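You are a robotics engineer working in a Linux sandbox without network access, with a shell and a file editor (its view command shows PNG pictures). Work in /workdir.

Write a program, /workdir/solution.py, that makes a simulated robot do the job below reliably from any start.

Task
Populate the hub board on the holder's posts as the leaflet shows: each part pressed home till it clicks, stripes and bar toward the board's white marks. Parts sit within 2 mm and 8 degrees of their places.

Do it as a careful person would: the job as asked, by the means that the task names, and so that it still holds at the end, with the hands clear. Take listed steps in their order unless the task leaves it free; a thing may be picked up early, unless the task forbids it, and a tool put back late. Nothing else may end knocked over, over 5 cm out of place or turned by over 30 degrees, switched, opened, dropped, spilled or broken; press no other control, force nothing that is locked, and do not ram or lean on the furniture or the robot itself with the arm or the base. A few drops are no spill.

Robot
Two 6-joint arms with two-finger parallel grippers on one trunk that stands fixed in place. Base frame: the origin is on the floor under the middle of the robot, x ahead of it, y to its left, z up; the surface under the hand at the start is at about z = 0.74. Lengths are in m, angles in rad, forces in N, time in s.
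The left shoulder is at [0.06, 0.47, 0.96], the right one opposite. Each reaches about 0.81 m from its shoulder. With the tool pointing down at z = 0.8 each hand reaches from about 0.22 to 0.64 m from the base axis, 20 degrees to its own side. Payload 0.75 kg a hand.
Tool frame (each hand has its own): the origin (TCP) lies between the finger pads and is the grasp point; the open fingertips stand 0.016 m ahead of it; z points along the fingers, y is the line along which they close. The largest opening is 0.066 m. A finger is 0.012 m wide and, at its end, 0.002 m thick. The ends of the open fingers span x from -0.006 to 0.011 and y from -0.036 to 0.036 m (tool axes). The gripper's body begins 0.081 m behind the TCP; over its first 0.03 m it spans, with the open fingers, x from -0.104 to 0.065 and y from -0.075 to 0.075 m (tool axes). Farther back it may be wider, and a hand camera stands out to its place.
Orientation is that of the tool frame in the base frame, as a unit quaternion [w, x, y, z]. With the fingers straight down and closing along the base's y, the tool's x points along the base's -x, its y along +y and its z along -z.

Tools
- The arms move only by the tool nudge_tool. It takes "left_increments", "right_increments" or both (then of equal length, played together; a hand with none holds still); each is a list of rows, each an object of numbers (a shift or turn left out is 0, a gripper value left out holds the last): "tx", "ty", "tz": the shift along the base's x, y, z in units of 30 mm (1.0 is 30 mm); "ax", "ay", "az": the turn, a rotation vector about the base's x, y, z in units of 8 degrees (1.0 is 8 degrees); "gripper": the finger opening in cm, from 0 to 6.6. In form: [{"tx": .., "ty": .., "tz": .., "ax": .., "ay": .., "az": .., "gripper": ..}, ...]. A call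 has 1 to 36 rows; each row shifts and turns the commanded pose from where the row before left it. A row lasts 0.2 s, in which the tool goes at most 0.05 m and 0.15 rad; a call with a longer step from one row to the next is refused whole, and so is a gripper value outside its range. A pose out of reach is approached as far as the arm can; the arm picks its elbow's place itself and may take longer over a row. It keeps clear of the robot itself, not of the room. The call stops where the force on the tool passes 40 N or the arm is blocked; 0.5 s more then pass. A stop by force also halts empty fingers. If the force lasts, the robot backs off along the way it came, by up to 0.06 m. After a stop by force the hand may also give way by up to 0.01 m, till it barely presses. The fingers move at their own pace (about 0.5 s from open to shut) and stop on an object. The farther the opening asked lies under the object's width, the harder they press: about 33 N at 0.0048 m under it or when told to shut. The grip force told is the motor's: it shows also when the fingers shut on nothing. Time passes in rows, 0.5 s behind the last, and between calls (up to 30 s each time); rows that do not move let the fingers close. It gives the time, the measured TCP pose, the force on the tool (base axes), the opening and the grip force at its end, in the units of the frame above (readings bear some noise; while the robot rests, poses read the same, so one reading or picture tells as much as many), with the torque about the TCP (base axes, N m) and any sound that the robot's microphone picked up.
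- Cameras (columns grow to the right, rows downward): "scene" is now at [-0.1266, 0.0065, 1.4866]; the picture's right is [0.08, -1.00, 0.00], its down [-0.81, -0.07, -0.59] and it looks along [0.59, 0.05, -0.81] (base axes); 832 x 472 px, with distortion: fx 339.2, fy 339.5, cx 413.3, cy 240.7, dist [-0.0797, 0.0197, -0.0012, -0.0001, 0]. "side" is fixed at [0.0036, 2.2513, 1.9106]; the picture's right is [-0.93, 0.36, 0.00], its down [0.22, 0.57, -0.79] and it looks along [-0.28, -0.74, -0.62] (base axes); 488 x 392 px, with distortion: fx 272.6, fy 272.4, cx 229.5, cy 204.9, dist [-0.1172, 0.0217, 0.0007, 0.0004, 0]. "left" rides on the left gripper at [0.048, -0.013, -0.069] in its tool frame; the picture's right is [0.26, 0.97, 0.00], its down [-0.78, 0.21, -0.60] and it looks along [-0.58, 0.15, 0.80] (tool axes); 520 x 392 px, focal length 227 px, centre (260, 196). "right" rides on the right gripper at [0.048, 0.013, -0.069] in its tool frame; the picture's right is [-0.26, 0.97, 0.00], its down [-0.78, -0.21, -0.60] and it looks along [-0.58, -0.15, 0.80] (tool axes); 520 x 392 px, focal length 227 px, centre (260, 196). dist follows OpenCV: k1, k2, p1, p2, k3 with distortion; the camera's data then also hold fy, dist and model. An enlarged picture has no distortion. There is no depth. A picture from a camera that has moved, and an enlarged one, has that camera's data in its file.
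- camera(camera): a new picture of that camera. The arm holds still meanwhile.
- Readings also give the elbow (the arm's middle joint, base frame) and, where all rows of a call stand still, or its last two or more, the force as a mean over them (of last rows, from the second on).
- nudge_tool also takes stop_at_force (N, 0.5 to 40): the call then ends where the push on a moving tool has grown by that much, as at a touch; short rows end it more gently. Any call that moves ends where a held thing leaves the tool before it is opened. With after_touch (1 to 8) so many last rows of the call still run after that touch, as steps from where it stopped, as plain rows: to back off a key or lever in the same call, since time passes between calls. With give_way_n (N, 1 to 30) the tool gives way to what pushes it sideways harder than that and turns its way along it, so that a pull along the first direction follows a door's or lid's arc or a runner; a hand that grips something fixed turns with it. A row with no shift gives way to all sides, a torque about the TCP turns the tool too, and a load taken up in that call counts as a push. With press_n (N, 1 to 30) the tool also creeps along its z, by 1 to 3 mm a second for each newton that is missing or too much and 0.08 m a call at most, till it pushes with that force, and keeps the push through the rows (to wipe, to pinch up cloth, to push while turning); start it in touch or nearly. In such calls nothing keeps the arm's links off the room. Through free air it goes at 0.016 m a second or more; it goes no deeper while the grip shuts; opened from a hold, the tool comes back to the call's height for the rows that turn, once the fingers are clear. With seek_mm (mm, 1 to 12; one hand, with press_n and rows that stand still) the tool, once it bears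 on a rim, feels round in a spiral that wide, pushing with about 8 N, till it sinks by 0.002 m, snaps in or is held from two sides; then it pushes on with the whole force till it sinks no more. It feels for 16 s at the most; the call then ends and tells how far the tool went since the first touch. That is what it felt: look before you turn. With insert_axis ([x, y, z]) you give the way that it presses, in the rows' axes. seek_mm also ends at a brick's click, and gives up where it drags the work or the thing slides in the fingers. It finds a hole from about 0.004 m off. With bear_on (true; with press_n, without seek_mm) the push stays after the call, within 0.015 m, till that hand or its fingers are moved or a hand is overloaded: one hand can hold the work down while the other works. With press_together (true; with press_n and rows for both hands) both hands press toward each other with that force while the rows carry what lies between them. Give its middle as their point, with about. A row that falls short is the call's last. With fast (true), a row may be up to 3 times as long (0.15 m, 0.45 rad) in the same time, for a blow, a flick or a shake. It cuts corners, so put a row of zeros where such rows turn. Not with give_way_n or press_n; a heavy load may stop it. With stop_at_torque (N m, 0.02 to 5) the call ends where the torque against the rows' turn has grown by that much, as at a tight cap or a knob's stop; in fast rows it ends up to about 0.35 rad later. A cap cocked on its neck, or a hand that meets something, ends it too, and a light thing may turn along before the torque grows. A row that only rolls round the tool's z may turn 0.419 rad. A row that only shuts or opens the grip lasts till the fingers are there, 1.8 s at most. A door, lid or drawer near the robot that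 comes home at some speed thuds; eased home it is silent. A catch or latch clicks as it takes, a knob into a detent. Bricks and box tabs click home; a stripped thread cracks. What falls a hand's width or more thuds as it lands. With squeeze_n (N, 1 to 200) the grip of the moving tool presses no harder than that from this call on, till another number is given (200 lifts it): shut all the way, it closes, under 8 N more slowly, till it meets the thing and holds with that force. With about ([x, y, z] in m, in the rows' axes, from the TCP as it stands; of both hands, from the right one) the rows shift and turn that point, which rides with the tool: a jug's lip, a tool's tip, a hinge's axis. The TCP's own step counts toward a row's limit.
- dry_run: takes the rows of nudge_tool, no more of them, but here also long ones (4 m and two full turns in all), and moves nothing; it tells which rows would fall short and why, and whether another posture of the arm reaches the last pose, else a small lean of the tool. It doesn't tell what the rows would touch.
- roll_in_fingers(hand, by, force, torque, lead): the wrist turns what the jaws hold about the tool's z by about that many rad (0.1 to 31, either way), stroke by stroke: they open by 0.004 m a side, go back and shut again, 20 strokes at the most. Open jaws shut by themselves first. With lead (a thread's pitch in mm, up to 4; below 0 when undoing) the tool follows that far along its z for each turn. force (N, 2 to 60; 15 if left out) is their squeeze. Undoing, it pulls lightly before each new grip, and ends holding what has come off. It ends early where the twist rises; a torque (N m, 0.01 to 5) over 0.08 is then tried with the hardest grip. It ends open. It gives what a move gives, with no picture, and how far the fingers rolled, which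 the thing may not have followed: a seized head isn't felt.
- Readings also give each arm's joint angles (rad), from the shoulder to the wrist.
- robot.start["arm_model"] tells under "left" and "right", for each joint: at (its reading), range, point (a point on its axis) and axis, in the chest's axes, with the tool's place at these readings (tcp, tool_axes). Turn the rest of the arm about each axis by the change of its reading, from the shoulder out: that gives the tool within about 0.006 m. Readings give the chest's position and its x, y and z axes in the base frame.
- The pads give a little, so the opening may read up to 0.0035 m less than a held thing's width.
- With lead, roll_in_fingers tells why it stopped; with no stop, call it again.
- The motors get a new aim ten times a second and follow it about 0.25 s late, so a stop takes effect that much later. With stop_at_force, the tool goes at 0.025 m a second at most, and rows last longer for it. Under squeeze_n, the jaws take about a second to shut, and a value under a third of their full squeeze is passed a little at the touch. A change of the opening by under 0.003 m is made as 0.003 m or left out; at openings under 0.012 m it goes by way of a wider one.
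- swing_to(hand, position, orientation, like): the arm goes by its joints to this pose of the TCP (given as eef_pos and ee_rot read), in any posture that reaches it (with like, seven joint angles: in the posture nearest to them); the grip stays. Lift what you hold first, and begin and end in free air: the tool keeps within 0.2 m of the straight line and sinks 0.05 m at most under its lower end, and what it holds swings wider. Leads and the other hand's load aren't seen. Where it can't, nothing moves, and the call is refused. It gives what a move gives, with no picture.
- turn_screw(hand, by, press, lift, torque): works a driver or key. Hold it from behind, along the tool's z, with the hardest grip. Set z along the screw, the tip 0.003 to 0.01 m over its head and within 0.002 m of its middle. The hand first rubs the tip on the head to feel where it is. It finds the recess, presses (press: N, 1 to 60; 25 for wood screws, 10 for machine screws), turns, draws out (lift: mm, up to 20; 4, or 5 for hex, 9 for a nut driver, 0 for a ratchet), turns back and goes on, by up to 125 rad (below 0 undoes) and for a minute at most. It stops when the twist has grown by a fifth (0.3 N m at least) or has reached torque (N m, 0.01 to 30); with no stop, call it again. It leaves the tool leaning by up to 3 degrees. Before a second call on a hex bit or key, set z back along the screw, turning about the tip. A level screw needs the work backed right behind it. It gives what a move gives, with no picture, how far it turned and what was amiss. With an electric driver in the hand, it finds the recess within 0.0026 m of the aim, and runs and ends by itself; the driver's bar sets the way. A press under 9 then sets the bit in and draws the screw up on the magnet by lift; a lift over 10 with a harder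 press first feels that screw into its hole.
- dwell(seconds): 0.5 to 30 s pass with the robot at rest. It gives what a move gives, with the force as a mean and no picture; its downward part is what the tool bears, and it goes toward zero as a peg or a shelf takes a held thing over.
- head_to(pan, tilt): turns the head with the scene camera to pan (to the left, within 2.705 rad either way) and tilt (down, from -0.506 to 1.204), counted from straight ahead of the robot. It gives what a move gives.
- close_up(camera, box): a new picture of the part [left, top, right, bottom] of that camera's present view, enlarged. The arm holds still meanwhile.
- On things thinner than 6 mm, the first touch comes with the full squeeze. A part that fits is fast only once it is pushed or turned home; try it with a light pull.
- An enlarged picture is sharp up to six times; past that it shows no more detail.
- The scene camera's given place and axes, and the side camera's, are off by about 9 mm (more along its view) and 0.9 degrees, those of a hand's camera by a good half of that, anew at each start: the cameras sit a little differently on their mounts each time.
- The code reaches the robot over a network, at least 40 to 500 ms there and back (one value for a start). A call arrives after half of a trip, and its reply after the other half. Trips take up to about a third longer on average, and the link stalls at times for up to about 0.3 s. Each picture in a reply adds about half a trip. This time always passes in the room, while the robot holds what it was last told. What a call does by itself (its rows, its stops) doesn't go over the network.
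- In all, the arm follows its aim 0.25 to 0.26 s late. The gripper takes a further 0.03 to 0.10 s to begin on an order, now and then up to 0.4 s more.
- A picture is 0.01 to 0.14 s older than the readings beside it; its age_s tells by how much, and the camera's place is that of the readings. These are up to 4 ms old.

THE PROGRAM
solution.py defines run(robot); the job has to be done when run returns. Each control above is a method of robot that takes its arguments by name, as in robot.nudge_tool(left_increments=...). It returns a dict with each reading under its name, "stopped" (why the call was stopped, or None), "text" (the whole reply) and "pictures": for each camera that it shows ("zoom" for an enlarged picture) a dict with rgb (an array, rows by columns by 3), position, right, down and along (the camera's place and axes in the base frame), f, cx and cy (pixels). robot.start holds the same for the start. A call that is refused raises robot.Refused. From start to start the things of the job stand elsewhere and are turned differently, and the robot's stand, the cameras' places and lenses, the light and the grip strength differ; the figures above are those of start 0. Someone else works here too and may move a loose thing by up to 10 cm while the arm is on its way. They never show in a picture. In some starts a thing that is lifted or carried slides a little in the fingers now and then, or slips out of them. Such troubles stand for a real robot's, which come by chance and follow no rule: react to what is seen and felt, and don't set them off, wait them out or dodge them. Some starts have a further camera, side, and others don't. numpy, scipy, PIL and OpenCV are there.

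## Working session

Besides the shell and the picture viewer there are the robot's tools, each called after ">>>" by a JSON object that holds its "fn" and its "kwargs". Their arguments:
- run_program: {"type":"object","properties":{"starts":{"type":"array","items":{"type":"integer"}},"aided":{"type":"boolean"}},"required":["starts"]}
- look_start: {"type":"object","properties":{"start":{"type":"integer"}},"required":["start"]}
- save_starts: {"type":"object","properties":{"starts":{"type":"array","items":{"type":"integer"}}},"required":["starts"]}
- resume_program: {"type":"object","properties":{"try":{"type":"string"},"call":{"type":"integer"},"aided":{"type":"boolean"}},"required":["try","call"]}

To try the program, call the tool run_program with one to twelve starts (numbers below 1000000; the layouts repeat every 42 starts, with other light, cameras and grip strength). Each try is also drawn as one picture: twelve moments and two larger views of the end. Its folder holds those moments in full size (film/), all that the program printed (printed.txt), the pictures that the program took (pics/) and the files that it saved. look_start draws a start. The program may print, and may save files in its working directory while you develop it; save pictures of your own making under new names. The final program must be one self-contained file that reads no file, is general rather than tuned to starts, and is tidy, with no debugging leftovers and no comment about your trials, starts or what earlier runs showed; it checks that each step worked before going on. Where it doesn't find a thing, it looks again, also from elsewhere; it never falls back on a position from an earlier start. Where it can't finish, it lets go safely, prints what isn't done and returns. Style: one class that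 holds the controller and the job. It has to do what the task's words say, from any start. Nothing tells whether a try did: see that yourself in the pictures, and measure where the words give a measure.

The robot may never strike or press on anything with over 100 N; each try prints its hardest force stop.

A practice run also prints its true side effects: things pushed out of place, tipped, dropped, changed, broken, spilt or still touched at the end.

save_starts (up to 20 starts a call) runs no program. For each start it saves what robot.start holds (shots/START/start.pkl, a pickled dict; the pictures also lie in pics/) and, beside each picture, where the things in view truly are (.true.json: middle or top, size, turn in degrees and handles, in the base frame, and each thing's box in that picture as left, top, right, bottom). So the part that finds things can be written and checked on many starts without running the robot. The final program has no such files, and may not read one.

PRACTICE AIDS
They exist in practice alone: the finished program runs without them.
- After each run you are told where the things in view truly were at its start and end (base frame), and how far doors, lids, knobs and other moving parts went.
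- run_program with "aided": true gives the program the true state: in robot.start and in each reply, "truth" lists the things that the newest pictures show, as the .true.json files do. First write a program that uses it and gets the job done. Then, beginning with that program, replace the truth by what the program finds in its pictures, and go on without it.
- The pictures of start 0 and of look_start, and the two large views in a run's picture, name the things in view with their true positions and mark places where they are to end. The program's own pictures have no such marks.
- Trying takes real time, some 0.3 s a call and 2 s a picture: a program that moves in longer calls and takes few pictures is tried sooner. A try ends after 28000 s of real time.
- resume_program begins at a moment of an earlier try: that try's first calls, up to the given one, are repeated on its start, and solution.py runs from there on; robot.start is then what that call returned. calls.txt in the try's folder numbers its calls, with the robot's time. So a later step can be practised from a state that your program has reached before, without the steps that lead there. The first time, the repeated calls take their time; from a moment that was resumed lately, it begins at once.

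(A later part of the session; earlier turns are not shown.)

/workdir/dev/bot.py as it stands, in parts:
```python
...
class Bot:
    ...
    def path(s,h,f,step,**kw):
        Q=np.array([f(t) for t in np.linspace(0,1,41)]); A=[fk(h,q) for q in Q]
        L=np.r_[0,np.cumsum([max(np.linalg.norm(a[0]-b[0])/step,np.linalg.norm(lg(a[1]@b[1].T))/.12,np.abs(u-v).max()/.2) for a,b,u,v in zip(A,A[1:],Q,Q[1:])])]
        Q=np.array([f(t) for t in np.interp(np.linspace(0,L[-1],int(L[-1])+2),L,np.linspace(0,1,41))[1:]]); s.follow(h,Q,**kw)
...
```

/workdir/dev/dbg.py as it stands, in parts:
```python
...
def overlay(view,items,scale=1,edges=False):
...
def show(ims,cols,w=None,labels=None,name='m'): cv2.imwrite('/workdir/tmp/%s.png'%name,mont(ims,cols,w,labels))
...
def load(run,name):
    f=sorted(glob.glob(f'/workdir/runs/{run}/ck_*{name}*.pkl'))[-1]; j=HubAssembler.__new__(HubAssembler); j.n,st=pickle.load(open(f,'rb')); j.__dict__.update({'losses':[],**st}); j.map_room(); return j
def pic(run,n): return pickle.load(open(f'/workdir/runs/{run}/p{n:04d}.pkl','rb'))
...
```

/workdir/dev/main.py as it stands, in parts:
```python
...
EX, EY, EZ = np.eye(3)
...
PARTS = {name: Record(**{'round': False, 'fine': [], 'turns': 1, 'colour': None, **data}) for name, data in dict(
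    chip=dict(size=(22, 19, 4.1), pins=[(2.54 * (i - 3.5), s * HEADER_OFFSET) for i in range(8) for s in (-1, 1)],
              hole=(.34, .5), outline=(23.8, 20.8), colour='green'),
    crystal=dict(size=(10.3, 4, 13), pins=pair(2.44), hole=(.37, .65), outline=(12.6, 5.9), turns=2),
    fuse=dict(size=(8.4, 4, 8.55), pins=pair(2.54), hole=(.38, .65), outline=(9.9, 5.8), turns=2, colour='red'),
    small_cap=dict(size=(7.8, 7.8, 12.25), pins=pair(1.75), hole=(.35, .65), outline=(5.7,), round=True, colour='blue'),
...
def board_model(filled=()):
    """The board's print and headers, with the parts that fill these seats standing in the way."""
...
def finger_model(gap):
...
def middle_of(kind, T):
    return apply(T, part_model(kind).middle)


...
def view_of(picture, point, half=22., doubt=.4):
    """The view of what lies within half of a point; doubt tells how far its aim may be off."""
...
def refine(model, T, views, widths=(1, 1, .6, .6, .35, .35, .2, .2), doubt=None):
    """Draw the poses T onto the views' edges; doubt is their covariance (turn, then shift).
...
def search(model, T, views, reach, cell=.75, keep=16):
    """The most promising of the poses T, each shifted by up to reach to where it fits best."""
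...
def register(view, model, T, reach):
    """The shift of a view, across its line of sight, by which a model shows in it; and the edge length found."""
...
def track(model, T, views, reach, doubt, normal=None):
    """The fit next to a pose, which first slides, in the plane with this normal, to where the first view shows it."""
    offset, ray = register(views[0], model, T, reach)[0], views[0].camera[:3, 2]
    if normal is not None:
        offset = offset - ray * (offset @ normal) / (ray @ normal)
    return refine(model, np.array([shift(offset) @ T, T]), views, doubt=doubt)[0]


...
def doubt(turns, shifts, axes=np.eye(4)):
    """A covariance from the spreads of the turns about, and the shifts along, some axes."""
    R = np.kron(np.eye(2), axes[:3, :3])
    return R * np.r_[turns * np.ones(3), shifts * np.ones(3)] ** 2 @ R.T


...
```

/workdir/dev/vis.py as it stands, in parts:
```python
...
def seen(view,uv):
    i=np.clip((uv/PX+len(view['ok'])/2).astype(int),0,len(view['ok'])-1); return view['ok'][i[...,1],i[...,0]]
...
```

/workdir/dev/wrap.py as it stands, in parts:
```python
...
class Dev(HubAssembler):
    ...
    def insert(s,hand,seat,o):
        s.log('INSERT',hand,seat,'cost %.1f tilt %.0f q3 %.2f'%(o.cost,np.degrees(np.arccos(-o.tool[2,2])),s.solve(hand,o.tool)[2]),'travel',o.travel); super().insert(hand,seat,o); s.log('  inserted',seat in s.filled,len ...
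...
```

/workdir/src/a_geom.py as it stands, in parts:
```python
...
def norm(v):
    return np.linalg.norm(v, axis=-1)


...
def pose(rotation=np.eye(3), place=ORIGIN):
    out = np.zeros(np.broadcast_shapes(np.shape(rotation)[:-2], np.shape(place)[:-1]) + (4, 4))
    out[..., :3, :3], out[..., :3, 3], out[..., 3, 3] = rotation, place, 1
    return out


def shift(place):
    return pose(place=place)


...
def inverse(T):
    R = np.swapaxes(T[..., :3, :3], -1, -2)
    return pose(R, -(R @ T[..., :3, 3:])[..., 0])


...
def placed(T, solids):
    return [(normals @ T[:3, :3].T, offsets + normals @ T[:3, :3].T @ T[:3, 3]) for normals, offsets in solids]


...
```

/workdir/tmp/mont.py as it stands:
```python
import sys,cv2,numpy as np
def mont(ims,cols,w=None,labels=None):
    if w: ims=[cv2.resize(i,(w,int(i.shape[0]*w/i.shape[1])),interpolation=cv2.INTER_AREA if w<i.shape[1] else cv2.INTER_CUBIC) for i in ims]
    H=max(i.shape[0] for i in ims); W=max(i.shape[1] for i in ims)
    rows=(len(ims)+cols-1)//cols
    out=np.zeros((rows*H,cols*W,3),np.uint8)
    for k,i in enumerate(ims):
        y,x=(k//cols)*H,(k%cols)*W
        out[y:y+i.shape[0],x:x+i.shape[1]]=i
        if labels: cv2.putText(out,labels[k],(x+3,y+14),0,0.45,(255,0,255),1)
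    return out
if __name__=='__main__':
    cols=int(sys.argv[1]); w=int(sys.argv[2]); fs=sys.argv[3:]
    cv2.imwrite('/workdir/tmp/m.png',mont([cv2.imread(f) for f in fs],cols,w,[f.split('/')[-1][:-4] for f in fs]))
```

>>> {"fn": "run_program", "kwargs": {"starts": [0,7,2,31,24,33,10,11], "aided": true}}

```text
start 0: the program ran to its end; ended at 4689 s after 2099 calls; force stops 0; side effects: none; picture: runs/041_start0/film.png
truly, at the start (base frame, m): large hub board middle [0.516, 0.145, 0.769], turned -90.0 degrees; upright usb socket middle [0.322, 0.211, 0.753], turned -118.0 degrees; small capacitor middle [0.329, -0.122, 0.754], turned 101.0 degrees; square usb socket middle [0.297, 0.115, 0.755], turned -147.0 degrees; box fuse middle [0.344, 0.031, 0.752], turned -138.0 degrees; small capacitor middle [0.536, -0.104, 0.754], turned -45.0 degrees; large capacitor middle [0.326, -0.052, 0.756], turned 38.0 degrees; upright usb socket middle [0.32, -0.006, 0.753], turned 173.0 degrees; tall crystal middle [0.322, -0.084, 0.752], turned -12.0 degrees; small capacitor middle [0.308, 0.068, 0.754], turned 59.0 degrees; upright usb socket middle [0.477, -0.134, 0.753], turned -34.0 degrees; power jack middle [0.358, 0.077, 0.755], turned 143.0 degrees; chip module middle [0.259, -0.167, 0.746], turned 103.0 degrees; small capacitor middle [0.52, -0.248, 0.744], turned -148.0 degrees; box fuse middle [0.441, 0.141, 0.752], turned -164.0 degrees; choke coil middle [0.549, -0.161, 0.756], turned 37.0 degrees
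truly, at the end (base frame, m): large hub board middle [0.468, -0.007, 0.772], turned -91.0 degrees; upright usb socket middle [0.322, 0.211, 0.753], turned -118.0 degrees; square usb socket middle [0.51, 0.029, 0.775], turned -92.0 degrees; small capacitor middle [0.463, -0.048, 0.773], turned -91.0 degrees; large capacitor middle [0.485, 0.023, 0.777], turned -92.0 degrees; upright usb socket middle [0.425, -0.02, 0.774], turned -91.0 degrees; upright usb socket middle [0.356, -0.049, 0.753], turned 44.0 degrees; power jack middle [0.315, -0.082, 0.755], turned -22.0 degrees; chip module middle [0.508, -0.008, 0.778], turned -91.0 degrees; box fuse middle [0.446, 0.036, 0.772], turned -93.0 degrees; choke coil middle [0.484, -0.037, 0.774], turned -90.0 degrees; upright usb socket middle [0.426, 0.008, 0.774], turned -91.0 degrees; teal t-shirt middle [0.618, -0.579, 0.786], its own corners (two of the hem, then the upper outer ends) [[0.519, -0.536, 0.742], [0.551, -0.555, 0.741], [0.521, -0.619, 0.77], [0.521, -0.604, 0.744]], the middle of its top edge [0.676, -0.6, 0.818], 12% lying open; yellow towel middle [0.661, 0.381, 0.762], its own corners [[0.713, 0.492, 0.747], [0.617, 0.48, 0.741], [0.6, 0.423, 0.749], [0.739, 0.289, 0.741]], 20% lying open
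filled 15

start 7: the program ran to its end; ended at 4744 s after 1827 calls; force stops 0; side effects: none; picture: runs/041_start7/film.png
truly, at the start (base frame, m): large hub board middle [0.516, 0.045, 0.769], turned -90.0 degrees; upright usb socket middle [0.281, 0.069, 0.751], turned -3.0 degrees; small capacitor middle [0.34, -0.108, 0.754], turned -57.0 degrees; square usb socket middle [0.274, 0.046, 0.746], turned -96.0 degrees; box fuse middle [0.299, -0.115, 0.752], turned 26.0 degrees; small capacitor middle [0.324, -0.143, 0.754], turned 14.0 degrees; large capacitor middle [0.586, -0.115, 0.756], turned 6.0 degrees; upright usb socket middle [0.44, 0.09, 0.753], turned -77.0 degrees; small capacitor middle [0.359, -0.147, 0.754], turned -61.0 degrees; upright usb socket middle [0.487, -0.252, 0.753], turned -70.0 degrees; box fuse middle [0.485, -0.377, 0.742], turned -174.0 degrees; power jack middle [0.568, -0.07, 0.755], turned 105.0 degrees; chip module middle [0.325, -0.23, 0.756], turned -34.0 degrees; small capacitor middle [0.321, -0.381, 0.744], turned -4.0 degrees; box fuse middle [0.332, -0.066, 0.752], turned -117.0 degrees; choke coil middle [0.443, -0.255, 0.763], turned -90.0 degrees
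truly, at the end (base frame, m): large hub board middle [0.468, -0.106, 0.772], turned -91.0 degrees; upright usb socket middle [0.28, 0.069, 0.75], turned -4.0 degrees; small capacitor middle [0.464, -0.12, 0.773], turned -91.0 degrees; square usb socket middle [0.51, -0.069, 0.775], turned -93.0 degrees; box fuse middle [0.446, -0.063, 0.772], turned -90.0 degrees; small capacitor middle [0.465, -0.064, 0.773], turned -91.0 degrees; large capacitor middle [0.486, -0.076, 0.777], turned -91.0 degrees; upright usb socket middle [0.44, 0.09, 0.753], turned -77.0 degrees; tall crystal middle [0.42, -0.089, 0.755], turned 47.0 degrees; small capacitor middle [0.464, -0.092, 0.773], turned -91.0 degrees; upright usb socket middle [0.487, -0.252, 0.753], turned -70.0 degrees; power jack middle [0.369, 0.006, 0.763], turned 162.0 degrees; chip module middle [0.508, -0.106, 0.778], turned -91.0 degrees; box fuse middle [0.445, -0.091, 0.772], turned -89.0 degrees; choke coil middle [0.485, -0.136, 0.774], turned -89.0 degrees; upright usb socket middle [0.303, -0.355, 0.743], turned 113.0 degrees
filled 12

start 2: the program ran to its end; ended at 4676 s after 1947 calls; force stops 0; side effects: none; picture: runs/041_start2/film.png
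truly, at the start (base frame, m): large hub board middle [0.516, 0.245, 0.769], turned -90.0 degrees; upright usb socket middle [0.602, 0.165, 0.743], turned -169.0 degrees; small capacitor middle [0.269, 0.226, 0.744], turned -47.0 degrees; square usb socket middle [0.311, 0.313, 0.755], turned 44.0 degrees; small capacitor middle [0.348, 0.119, 0.754], turned -154.0 degrees; large capacitor middle [0.369, 0.049, 0.756], turned -17.0 degrees; upright usb socket middle [0.301, 0.031, 0.753], turned 170.0 degrees; tall crystal middle [0.562, -0.001, 0.752], turned -72.0 degrees; small capacitor middle [0.322, 0.184, 0.754], turned 164.0 degrees; upright usb socket middle [0.304, -0.057, 0.753], turned -113.0 degrees; box fuse middle [0.322, -0.148, 0.742], turned -69.0 degrees; power jack middle [0.33, 0.016, 0.755], turned -23.0 degrees; chip module middle [0.484, -0.088, 0.756], turned 95.0 degrees; small capacitor middle [0.398, -0.142, 0.744], turned -173.0 degrees; box fuse middle [0.331, -0.012, 0.752], turned -69.0 degrees; choke coil middle [0.492, -0.046, 0.756], turned 124.0 degrees
truly, at the end (base frame, m): large hub board middle [0.472, 0.093, 0.772], turned -89.0 degrees; upright usb socket middle [0.37, -0.034, 0.761], turned 58.0 degrees; square usb socket middle [0.37, -0.075, 0.764], turned -11.0 degrees; large capacitor middle [0.488, 0.124, 0.777], turned -90.0 degrees; upright usb socket middle [0.43, 0.079, 0.774], turned -89.0 degrees; tall crystal middle [0.488, 0.094, 0.774], turned -90.0 degrees; upright usb socket middle [0.43, 0.051, 0.774], turned -89.0 degrees; power jack middle [0.513, 0.057, 0.774], turned -90.0 degrees; chip module middle [0.512, 0.094, 0.778], turned -90.0 degrees; choke coil middle [0.489, 0.064, 0.774], turned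 -88.0 degrees; upright usb socket middle [0.429, 0.107, 0.774], turned -90.0 degrees; hub kit board middle [0.442, 0.094, 0.752], turned -90.0 degrees; board holder middle [0.472, 0.093, 0.761], turned -89.0 degrees; teal t-shirt middle [0.618, -0.479, 0.786], its own corners (two of the hem, then the upper outer ends) [[0.519, -0.436, 0.742], [0.551, -0.455, 0.741], [0.521, -0.519, 0.77], [0.521, -0.504, 0.744]], the middle of its top edge [0.676, -0.5, 0.818], 12% lying open; yellow towel middle [0.661, 0.481, 0.762], its own corners [[0.713, 0.592, 0.747], [0.617, 0.58, 0.741], [0.6, 0.523, 0.749], [0.739, 0.389, 0.741]], 20% lying open
filled 16

start 31: the program ran to its end; ended at 4868 s after 2371 calls; force stops 0; side effects: none; picture: runs/041_start31/film.png
truly, at the start (base frame, m): large hub board middle [0.566, 0.245, 0.769], turned -90.0 degrees; upright usb socket middle [0.414, 0.157, 0.753], turned 66.0 degrees; small capacitor middle [0.39, 0.175, 0.754], turned 11.0 degrees; box fuse middle [0.391, 0.045, 0.752], turned -15.0 degrees; square usb socket middle [0.529, -0.005, 0.755], turned -54.0 degrees; box fuse middle [0.33, 0.214, 0.742], turned 146.0 degrees; small capacitor middle [0.432, 0.1, 0.754], turned -2.0 degrees; large capacitor middle [0.434, 0.179, 0.756], turned 5.0 degrees; upright usb socket middle [0.652, 0.257, 0.743], turned 30.0 degrees; tall crystal middle [0.492, 0.234, 0.752], turned 135.0 degrees; small capacitor middle [0.351, 0.168, 0.754], turned 146.0 degrees; upright usb socket middle [0.349, -0.037, 0.753], turned 89.0 degrees; box fuse middle [0.334, -0.129, 0.742], turned 90.0 degrees; power jack middle [0.383, 0.077, 0.755], turned 152.0 degrees; chip module middle [0.519, -0.04, 0.756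], turned 86.0 degrees; small capacitor middle [0.555, -0.133, 0.744], turned -109.0 degrees
truly, at the end (base frame, m): large hub board middle [0.512, 0.096, 0.772], turned -93.0 degrees; upright usb socket middle [0.414, 0.157, 0.753], turned 66.0 degrees; small capacitor middle [0.508, 0.111, 0.773], turned -94.0 degrees; box fuse middle [0.488, 0.084, 0.772], turned 87.0 degrees; square usb socket middle [0.555, 0.131, 0.775], turned -93.0 degrees; box fuse middle [0.491, 0.14, 0.772], turned 84.0 degrees; small capacitor middle [0.505, 0.055, 0.773], turned -92.0 degrees; large capacitor middle [0.53, 0.125, 0.777], turned -93.0 degrees; upright usb socket middle [0.652, 0.257, 0.743], turned 30.0 degrees; tall crystal middle [0.528, 0.096, 0.774], turned -94.0 degrees; small capacitor middle [0.507, 0.083, 0.773], turned -93.0 degrees; upright usb socket middle [0.47, 0.113, 0.774], turned -93.0 degrees; power jack middle [0.55, 0.057, 0.774], turned -93.0 degrees; chip module middle [0.552, 0.094, 0.778], turned -94.0 degrees; small capacitor middle [0.51, 0.139, 0.773], turned -93.0 degrees; box fuse middle [0.489, 0.112, 0.772], turned -93.0 degrees
filled 16

start 24: the program ran to its end; ended at 4690 s after 2160 calls; force stops 2, the hardest at 40 N; side effects: none; picture: runs/041_start24/film.png
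truly, at the start (base frame, m): large hub board middle [0.566, 0.145, 0.769], turned -90.0 degrees; upright usb socket middle [0.352, 0.047, 0.753], turned 180.0 degrees; small capacitor middle [0.423, 0.065, 0.754], turned 26.0 degrees; square usb socket middle [0.387, -0.008, 0.755], turned -17.0 degrees; box fuse middle [0.332, -0.035, 0.742], turned -62.0 degrees; small capacitor middle [0.329, 0.145, 0.748], turned 179.0 degrees; large capacitor middle [0.651, 0.191, 0.746], turned -70.0 degrees; upright usb socket middle [0.33, 0.009, 0.746], turned -43.0 degrees; tall crystal middle [0.616, -0.006, 0.752], turned -137.0 degrees; small capacitor middle [0.355, -0.041, 0.754], turned -15.0 degrees; upright usb socket middle [0.61, -0.141, 0.753], turned 56.0 degrees; box fuse middle [0.38, -0.214, 0.752], turned 126.0 degrees; power jack middle [0.534, -0.103, 0.755], turned 11.0 degrees; chip module middle [0.375, -0.162, 0.756], turned -54.0 degrees; small capacitor middle [0.339, -0.253, 0.744], turned -156.0 degrees; box fuse middle [0.35, -0.093, 0.752], turned -159.0 degrees
truly, at the end (base frame, m): large hub board middle [0.514, -0.012, 0.77], turned -101.0 degrees; upright usb socket middle [0.374, -0.09, 0.753], turned 45.0 degrees; small capacitor middle [0.518, 0.03, 0.764], turned -102.0 degrees; square usb socket middle [0.383, -0.01, 0.755], turned -107.0 degrees; box fuse middle [0.5, 0.033, 0.762], turned -104.0 degrees; small capacitor middle [0.508, -0.024, 0.773], turned -102.0 degrees; large capacitor middle [0.537, 0.015, 0.771], turned -101.0 degrees; upright usb socket middle [0.329, 0.008, 0.743], turned -42.0 degrees; tall crystal middle [0.53, -0.014, 0.772], turned -104.0 degrees; small capacitor middle [0.502, -0.051, 0.778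], turned -103.0 degrees; upright usb socket middle [0.61, -0.141, 0.753], turned 56.0 degrees; power jack middle [0.364, -0.043, 0.755], turned 15.0 degrees; chip module middle [0.554, -0.018, 0.777], turned -101.0 degrees; box fuse middle [0.494, 0.006, 0.766], turned -101.0 degrees; choke coil middle [0.525, -0.044, 0.778], turned -105.0 degrees; upright usb socket middle [0.547, -0.266, 0.743], turned 144.0 degrees
filled 12

start 33: the program ran to its end; ended at 4076 s after 1927 calls; force stops 0; side effects: none; picture: runs/041_start33/film.png
truly, at the start (base frame, m): large hub board middle [0.566, 0.195, 0.769], turned -90.0 degrees; upright usb socket middle [0.352, 0.261, 0.753], turned -67.0 degrees; box fuse middle [0.423, 0.041, 0.752], turned 146.0 degrees; square usb socket middle [0.399, 0.001, 0.755], turned -85.0 degrees; box fuse middle [0.484, 0.183, 0.752], turned -23.0 degrees; small capacitor middle [0.372, -0.059, 0.754], turned -10.0 degrees; large capacitor middle [0.357, 0.004, 0.756], turned 47.0 degrees; upright usb socket middle [0.398, 0.121, 0.753], turned 160.0 degrees; tall crystal middle [0.618, 0.019, 0.752], turned 0.0 degrees; small capacitor middle [0.355, 0.174, 0.754], turned -47.0 degrees; upright usb socket middle [0.366, -0.115, 0.753], turned 133.0 degrees; box fuse middle [0.439, -0.212, 0.742], turned 140.0 degrees; power jack middle [0.667, 0.076, 0.745], turned -146.0 degrees; chip module middle [0.451, -0.105, 0.758], turned -90.0 degrees; small capacitor middle [0.514, -0.166, 0.754], turned -117.0 degrees; box fuse middle [0.325, 0.062, 0.744], turned -2.0 degrees
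truly, at the end (base frame, m): large hub board middle [0.517, 0.049, 0.772], turned -90.0 degrees; upright usb socket middle [0.463, 0.07, 0.772], turned -137.0 degrees; box fuse middle [0.494, 0.063, 0.772], turned -89.0 degrees; square usb socket middle [0.558, 0.086, 0.775], turned -91.0 degrees; small capacitor middle [0.513, 0.007, 0.773], turned -90.0 degrees; large capacitor middle [0.534, 0.079, 0.777], turned -90.0 degrees; upright usb socket middle [0.475, 0.007, 0.774], turned -90.0 degrees; tall crystal middle [0.533, 0.049, 0.774], turned 87.0 degrees; small capacitor middle [0.513, 0.063, 0.773], turned -90.0 degrees; upright usb socket middle [0.475, 0.035, 0.774], turned -90.0 degrees; box fuse middle [0.494, 0.035, 0.772], turned 87.0 degrees; power jack middle [0.558, 0.012, 0.774], turned -90.0 degrees; chip module middle [0.557, 0.049, 0.778], turned -90.0 degrees; box fuse middle [0.494, 0.007, 0.772], turned -90.0 degrees; choke coil middle [0.534, 0.019, 0.774], turned 89.0 degrees; upright usb socket middle [0.372, 0.077, 0.753], turned 74.0 degrees
filled 17

start 10: the program ran to its end; ended at 5227 s after 2457 calls; force stops 0; side effects: none; picture: runs/041_start10/film.png
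truly, at the start (base frame, m): large hub board middle [0.566, 0.195, 0.769], turned -90.0 degrees; upright usb socket middle [0.493, 0.209, 0.753], turned 102.0 degrees; small capacitor middle [0.405, 0.026, 0.754], turned -174.0 degrees; square usb socket middle [0.313, 0.051, 0.745], turned 173.0 degrees; large capacitor middle [0.669, 0.205, 0.746], turned -7.0 degrees; upright usb socket middle [0.321, 0.206, 0.743], turned 78.0 degrees; tall crystal middle [0.343, 0.151, 0.752], turned 116.0 degrees; upright usb socket middle [0.317, -0.059, 0.743], turned -170.0 degrees; power jack middle [0.692, 0.126, 0.745], turned 133.0 degrees; chip module middle [0.576, -0.132, 0.756], turned 134.0 degrees; small capacitor middle [0.572, -0.207, 0.744], turned 145.0 degrees; box fuse middle [0.382, 0.001, 0.752], turned -139.0 degrees; choke coil middle [0.529, -0.133, 0.756], turned 148.0 degrees; upright usb socket middle [0.434, -0.233, 0.743], turned 153.0 degrees; hub kit board middle [0.491, 0.045, 0.752], turned -90.0 degrees; board holder middle [0.521, 0.045, 0.761], turned -90.0 degrees
truly, at the end (base frame, m): large hub board middle [0.5, 0.038, 0.772], turned -79.0 degrees; upright usb socket middle [0.358, -0.067, 0.757], turned -158.0 degrees; small capacitor middle [0.499, 0.024, 0.773], turned -78.0 degrees; square usb socket middle [0.38, -0.004, 0.756], turned -18.0 degrees; large capacitor middle [0.511, 0.071, 0.777], turned -80.0 degrees; upright usb socket middle [0.456, 0.044, 0.774], turned -79.0 degrees; tall crystal middle [0.516, 0.041, 0.774], turned 101.0 degrees; upright usb socket middle [0.467, -0.011, 0.774], turned -79.0 degrees; power jack middle [0.547, 0.01, 0.774], turned -79.0 degrees; chip module middle [0.539, 0.046, 0.778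], turned -79.0 degrees; small capacitor middle [0.504, -0.004, 0.773], turned -79.0 degrees; box fuse middle [0.47, 0.075, 0.772], turned 101.0 degrees; choke coil middle [0.523, 0.012, 0.774], turned -78.0 degrees; upright usb socket middle [0.462, 0.016, 0.774], turned -81.0 degrees; hub kit board middle [0.491, 0.045, 0.752], turned -90.0 degrees
filled 16

start 11: the program ran to its end; ended at 4081 s after 1897 calls; force stops 1, the hardest at 41 N; side effects: none; picture: runs/041_start11/film.png
truly, at the start (base frame, m): large hub board middle [0.566, 0.195, 0.769], turned -90.0 degrees; upright usb socket middle [0.351, 0.233, 0.753], turned 93.0 degrees; box fuse middle [0.4, 0.014, 0.752], turned 34.0 degrees; square usb socket middle [0.64, 0.244, 0.755], turned -90.0 degrees; box fuse middle [0.329, 0.149, 0.742], turned 86.0 degrees; small capacitor middle [0.49, 0.242, 0.754], turned -30.0 degrees; large capacitor middle [0.422, 0.041, 0.756], turned -137.0 degrees; upright usb socket middle [0.427, 0.083, 0.753], turned 95.0 degrees; tall crystal middle [0.368, 0.093, 0.752], turned -156.0 degrees; small capacitor middle [0.351, 0.149, 0.754], turned -52.0 degrees; upright usb socket middle [0.559, -0.084, 0.753], turned -4.0 degrees; box fuse middle [0.33, -0.198, 0.742], turned 118.0 degrees; power jack middle [0.332, 0.178, 0.745], turned -73.0 degrees; chip module middle [0.595, -0.095, 0.756], turned -97.0 degrees; box fuse middle [0.335, 0.062, 0.742], turned -32.0 degrees; choke coil middle [0.562, -0.127, 0.756], turned -18.0 degrees
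truly, at the end (base frame, m): large hub board middle [0.515, 0.049, 0.772], turned -90.0 degrees; upright usb socket middle [0.473, 0.008, 0.774], turned -89.0 degrees; box fuse middle [0.493, 0.064, 0.772], turned -90.0 degrees; square usb socket middle [0.557, 0.086, 0.775], turned -90.0 degrees; box fuse middle [0.492, 0.036, 0.772], turned 91.0 degrees; small capacitor middle [0.511, 0.035, 0.773], turned -90.0 degrees; large capacitor middle [0.533, 0.079, 0.777], turned -89.0 degrees; upright usb socket middle [0.474, 0.064, 0.774], turned -90.0 degrees; tall crystal middle [0.531, 0.049, 0.774], turned 89.0 degrees; small capacitor middle [0.512, 0.063, 0.773], turned -91.0 degrees; upright usb socket middle [0.38, -0.002, 0.753], turned 98.0 degrees; power jack middle [0.556, 0.012, 0.774], turned -92.0 degrees; chip module middle [0.555, 0.049, 0.778], turned -90.0 degrees; box fuse middle [0.493, 0.092, 0.772], turned 89.0 degrees; choke coil middle [0.532, 0.019, 0.774], turned -91.0 degrees; upright usb socket middle [0.473, 0.036, 0.774], turned -91.0 degrees
filled 17
```

```bash
cd /workdir; cat > tmp/tr.sh <<'E'
#!/bin/sh
# per-seat durations and troubles
for r in "$@"; do echo "== $r"; awk '/ STAGE /{t=substr($2,2); if(name!="") printf "%s:%d%s ", name, t-t0, s; t0=t; name=$4 $5 $6; gsub(/[^a-z_0-9,-]/,"",name); sub(/,[-0-9]*,$/,"",name); sub(/,[-0-9]*$/,"",name); name=substr(name,1,5) (($4~/^\(/)?$5:""); s=""} / PUT /{s=s "p"} / HANDOVER /{s=s "h"} / TROUBLE /{s=s "!"} /GIVE UP/{s=s "X"} / END /{t=substr($2,2); printf "%s:%d%s\n", name, t-t0, s}' runs/$r/log.txt; done
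E
chmod +x tmp/tr.sh; cd /workdir; tmp/tr.sh $(ls runs | grep ^041); grep -h "TROUBLE\|Error" runs/041_*/log.txt | sed 's/.*TROUBLE//; s/left\|right/X/g; s/[0-9]\+/#/g' | cut -c1-90 | sort | uniq -c | sort -rn
```

```text
== 041_start0
calib:169 surve:197 bring:0 mount:102 surve:19 bring:0 chip,0,:229ph!h cryst0,:104h fuse,-14,:125p fuse,14,:118h fuse,-42,:178hp fuse,42,:368phphp small-14,:105h small14,:91h small-42,:118h small42,:134p large-30,:65 coil,30,:127h host,-37,:208h!!! jack,37,:636h!!!!!!!!!!!!!!Xp usb,--14,:101h usb,114,:104h usb,--42,:687h!!!!!!!!!!!!!!Xp usb,442,:704h!!!!!!!!!!!!!!Xp
== 041_start10
calib:157 surve:255 bring:147pp mount:73 surve:36 bring:0 chip,0,:178pp cryst0,:204hph fuse,42,:134h fuse,14,:115h!h fuse,-14,:139h fuse,-42,:114h small42,:67 small14,:267pph small-14,:276pph small-42,:189ph coil,30,:129h large-30,:112p jack,37,:174ph host,-37,:604h!!!!!!!!!!!!!!Xp usb,442,:122h usb,114,:114h usb,--14,:819h!!!!!!!!p usb,--42,:802hph!!!!!!!!!!!Xp
== 041_start11
calib:140 surve:185 bring:0 mount:100 surve:0 bring:0 chip,0,:145p cryst0,:166ph fuse,42,:109h fuse,14,:188ph fuse,-14,:204ph fuse,-42,:409!!!ph small42,:90h small14,:152ph small-14,:272!h!ph small-42,:134p coil,30,:203ph large-30,:108h jack,37,:251!h!!! host,-37,:166ph usb,442,:157h usb,114,:110h usb,--14,:113h usb,--42,:678h!!!!!!!!!!!!!!Xp
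== 041_start2
calib:188 surve:189 bring:0 mount:80 surve:150 bring:0 chip,0,:139p cryst0,:167ph fuse,42,:201h fuse,14,:189ph fuse,-14,:126h fuse,-42,:206ph!h small42,:68 small14,:92h small-14,:205ph small-42,:145h coil,30,:133h large-30,:213ph jack,37,:107h host,-37,:640ph!!!!!!!!!!!!Xp usb,442,:115h usb,114,:172h! usb,--14,:121h usb,--42,:1030ph!!!!!!!!!!!!Xp
== 041_start24
calib:155 surve:202 bring:66p mount:69 surve:17 bring:0 chip,0,:483p!h!h cryst0,:162ph fuse,14,:60 fuse,-14,:169h!p fuse,42,:336phph!h!p fuse,-42,:159ph small14,:389h!!!! small-14,:100h small42,:483!p!p!!ph!! small-42,:153ph coil,30,:81 large-30,:128p jack,37,:482!!!!!!!!!!!!!!!Xp host,-37,:558h!ph!!!!!!!!!!Xp usb,114,:438h!!!!!!!!!!!!!!Xp
== 041_start31
calib:150 surve:210 bring:0 mount:93 surve:71 bring:0 chip,0,:138p cryst0,:327ph!ph fuse,42,:113h fuse,14,:182ph fuse,-14,:190ph fuse,-42,:197ph small42,:144p small14,:211ph small-14,:188ph small-42,:162ph coil,30,:202ph large-30,:171ph jack,37,:135ph host,-37,:111h usb,442,:1266h!!!!!!!!!!p!!Xp usb,114,:56 usb,--14,:551h!!!!!!!!!!
== 041_start33
calib:160 surve:203 bring:0 mount:72 surve:66 bring:0 chip,0,:142p cryst0,:296!ph fuse,42,:186h!h fuse,14,:281ph fuse,-14,:175ph fuse,-42,:138ph small42,:235pph small14,:158ph small-14,:156ph small-42,:157ph coil,30,:168ph large-30,:96h jack,37,:144ph host,-37,:392h!!!ph usb,442,:87h usb,114,:110h usb,--14,:133h usb,--42,:521p!!!!!!!!!!!!!Xp
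== 041_start7
calib:146 surve:192 bring:74p mount:139 surve:0 bring:0 chip,0,:70 cryst0,:1762!!!!!!!!!!!!!!!!X fuse,-42,:93h fuse,-14,:268h!ph fuse,14,:96h fuse,42,:187ph small-42,:76 small-14,:334hpph small14,:118p small42,:123p large-30,:131p coil,30,:95 host,-37,:254ph! jack,37,:586p!!!!!!!!!!!!!Xp
    214  the board is not where it was
     13  no crystal is within reach
      5  the X fingers missed
      3  the X arm fell short: stopped in row # (X hand): the held thing X the tool; the commanded
      3  the X arm fell short: stopped in row # (X hand): the force on the tool passed its limit a
      3  a usb does not go into its holes
      3  a fuse does not go into its holes
      2  a small_cap does not go into its holes
      2  a host does not go into its holes
      2  a fuse cannot be handed over as it is held
      2  a crystal is not where it was
      2  a chip cannot be handed over as it is held
      1  the held small_cap is not made out
      1  a jack is not where it was
```

```bash
cd /workdir && cat > tmp/w6.py <<'E'
import sys,re,glob,collections,numpy as np
D=collections.defaultdict(list)
for f in sorted(glob.glob('/workdir/runs/%s_*/log.txt'%sys.argv[1])):
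    for l in open(f):
        m=re.search(r"INSERT \w+ \('(\w+)'",l)
        if m: k=m.group(1); c=0
        m=re.search(r'board d .*share ([\d.]+)',l)
        if m: D[k].append(float(m.group(1)))
for k,v in D.items(): print(k,len(v),np.percentile(v,[0,5,25,50,75,100]).round(2))
E
python tmp/w6.py 041; awk '/STAGE \(.jack/,/STAGE \(.usb/' runs/041_start0/log.txt | grep "INSERT\|board d\|holder" | cut -c1-150 | head -12; awk '/STAGE \(.usb., -42/,0' runs/041_start11/log.txt | grep "INSERT\|board d\|holder" | cut -c1-150 | head -8
```

```text
chip 20 [0.49 0.51 0.52 0.57 0.61 0.71]
crystal 16 [0.55 0.57 0.62 0.64 0.67 0.7 ]
fuse 87 [0.45 0.6  0.63 0.65 0.68 0.8 ]
small_cap 97 [0.34 0.39 0.49 0.58 0.63 0.76]
large_cap 17 [0.4  0.42 0.51 0.54 0.57 0.62]
coil 17 [0.44 0.47 0.54 0.59 0.65 0.71]
host 113 [0.3  0.32 0.35 0.46 0.6  0.74]
jack 94 [0.24 0.29 0.35 0.42 0.6  0.78]
usb 333 [0.1  0.3  0.38 0.45 0.51 0.67]
1042 t2508 INSERT right ('jack', 37, 41) cost 2.0 tilt 31 q3 1.06 travel 9.0
1050 t2531   board d [-0.24  0.03  0.3 ] [-0.91  0.75 -1.85] share 0.73 | tips [-2.08 -0.93  4.82] rot [-0.01 -0.    0.  ]
1060 t2550 holder [467.7  -9.7 753. ] h-92 0.8800757536387399
1060 t2550   board d [ 0.22 -0.83 -0.13] [  0.58  -1.08 -10.36] share 0.33 | tips [ 257.23 -116.89   55.63] rot [-0.55 -0.    0.03]
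1062 t2552 INSERT right ('jack', 37, 41) cost 2.0 tilt 31 q3 1.08 travel 9.0
1069 t2567   board d [0.14 0.13 0.1 ] [ 0.1  -0.26  5.74] share 0.78 | tips [-2.28  1.34 10.27] rot [-0.01  0.01 -0.01]
1079 t2585 holder [467.3  -9.7 753. ] h-91 0.884967842069486
1079 t2585   board d [-0.21 -0.55 -0.1 ] [-0.1   0.26 -5.26] share 0.35 | tips [ 258.14 -119.24   57.07] rot [-0.57 -0.01  0.04]
1081 t2587 INSERT right ('jack', 37, 41) cost 2.0 tilt 31 q3 1.07 travel 9.0
1088 t2602   board d [0.4  0.63 0.34] [-0.54  1.    8.08] share 0.74 | tips [-0.06  0.11  4.58] rot [ 0.   -0.   -0.02]
1101 t2629 holder [467.6  -9.7 753. ] h-91 0.8592053156232061
1101 t2629   board d [-0.34 -0.27 -0.34] [ 0.54 -1.   -4.93] share 0.35 | tips [ 258.08 -119.72   56.21] rot [-0.55 -0.    0.03]
1606 t3474 INSERT left ('usb', -42, -42) cost 1.5 tilt 40 q3 1.58 travel 9.0
1613 t3492   board d [-0.4  -0.19  0.45] [ 0.2   1.31 -4.73] share 0.52 | tips [ 0.57 -0.9   5.49] rot [-0.    0.    0.01]
1624 t3515 holder [511.1  50.3 753. ] h-91 0.8956567548896037
1624 t3515   board d [-0.97  0.15 -0.53] [-1.22 -1.57  3.15] share 0.3 | tips [-210.1   -76.85   56.84] rot [ 0.02  0.94 -2.98]
1626 t3516 INSERT left ('usb', -42, -42) cost 2.3 tilt 40 q3 1.65 travel 9.0
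1632 t3530   board d [0.84 0.03 0.42] [ 0.29  1.66 -2.73] share 0.55 | tips [-0.51 -0.62  6.1 ] rot [-0.01 -0.07 -0.  ]
1641 t3547 holder [511.8  49.  753. ] h-91 0.9375845190996713
1641 t3547   board d [ 0.38  0.67 -0.42] [-0.29 -1.66  2.59] share 0.26 | tips [-212.92  -75.97   56.59] rot [ 0.03  0.97 -2.97]
```

```bash
cd /workdir && cat > tmp/w7.py <<'E'
import sys,re,collections; sys.path.insert(0,'/workdir/dev')
from dbg import *
def cases(prefix,step=1):
  for d in sorted(glob.glob('/workdir/runs/%s*'%prefix)):
    run=d.split('/')[-1]; P=sorted(int(g[-8:-4]) for g in glob.glob(d+'/p[0-9]*.pkl')); C=sorted(glob.glob(d+'/ck_*')); Cn=[int(c.split('ck_')[1][:4]) for c in C]
    L=[l for l in open(d+'/log.txt') if 'board d' in l or 'INSERT' in l]; k=0; seen=collections.Counter()
    for l in L:
        if 'INSERT' in l: hand=l.split()[3]; seat=eval(re.search(r'\(.*\)',l).group(0)); n0=int(l.split()[0]); continue
        n=int(l.split()[0]); sh=float(re.search(r'share ([\d.]+)',l).group(1)); k+=1; seen[seat]+=1
        if seen[seat]>4 or k%step: continue
        ns=[x for x in P if n0<x<=n]; ps=[]
        while ns:
            p=pic(run,ns.pop())
            if p.hand==hand: ps=[p,pic(run,ns.pop())]; break
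        st=pickle.load(open(C[max(i for i,c in enumerate(Cn) if c<=n0)],'rb'))[1]
        yield run,n,hand,seat,sh,ps,st
def views_for(ps,hand):
    tool,gap,part=ps[0].tools[hand]; point=middle_of(part.kind,tool@part.hold); w=ps[1]
    offset,found=register(view_of(w,point,25),finger_model(gap),tool,3); w.camera=shift(-offset*(found>4))@w.camera
    return [view_of(p,point,25,a) for p,a in zip(ps,(.1,.5))],tool@part.hold
if __name__=='__main__':
  D=collections.defaultdict(list); ims=[]
  for run,n,hand,seat,sh,ps,st in cases('041',2):
    if seat[0] in('chip','crystal','fuse'): continue
    views,T=views_for(ps,hand); model=board_model(st['filled']); a,b,c=PARTS[seat[0]].size
    solid=[(np.kron(np.eye(3),[[-1],[1]]),np.array([a/2,a/2,b/2,b/2,0,c])+.5)]
    for v in views: v.screens=v.screens+placed(inverse(v.camera)@T,solid)
    fit=track(model,st['plates']['board'],views,4,doubt([.002,.002,.02],[3,3,.8]),EZ)
    bad=[refine(model,(shift(o)@fit.pose)[None],views,doubt=doubt([.002,.002,.02],[3,3,.8]))[0] for o in([5,3,0],[-2,6,0],[-4,-5,0])]
    bad=max([b.share for b in bad if norm(b.pose[:3,3]-fit.pose[:3,3])>2.5]+[0])
    D[seat[0]].append((sh,fit.share,bad,fit.length))
    if fit.share<.42 and len(ims)<8: ims+=[overlay(v,[(model,fit.pose)]) for v in views]; print(run,n,seat,sh,'%.2f'%fit.share)
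  for k,v in D.items(): print(k,len(v),*[np.percentile(x,[0,10,50,100]).round(2) for x in np.array(v).T])
  show(ims,4)
E
python tmp/w7.py
```

```text
041_start24 828 ('small_cap', 14, -4) 0.4 0.40
small_cap 37 [0.39 0.53 0.6  0.74] [0.4  0.64 0.72 0.79] [0.1  0.11 0.15 0.3 ] [128.95 156.03 218.33 417.46]
large_cap 8 [0.49 0.5  0.55 0.62] [0.51 0.58 0.7  0.74] [0.11 0.12 0.16 0.2 ] [171.5  193.89 285.99 340.62]
coil 9 [0.55 0.57 0.63 0.7 ] [0.64 0.7  0.74 0.8 ] [0.11 0.11 0.16 0.19] [209.58 212.77 273.96 400.4 ]
host 14 [0.46 0.51 0.6  0.7 ] [0.6  0.62 0.71 0.77] [0.07 0.1  0.12 0.19] [ 99.56 153.62 187.94 280.72]
jack 12 [0.32 0.43 0.66 0.78] [0.6  0.67 0.73 0.81] [0.1  0.14 0.21 0.32] [104.35 151.02 230.   351.06]
usb 37 [0.34 0.37 0.49 0.67] [0.6  0.65 0.71 0.75] [0.09 0.11 0.14 0.22] [ 83.41 111.99 171.8  431.14]
```

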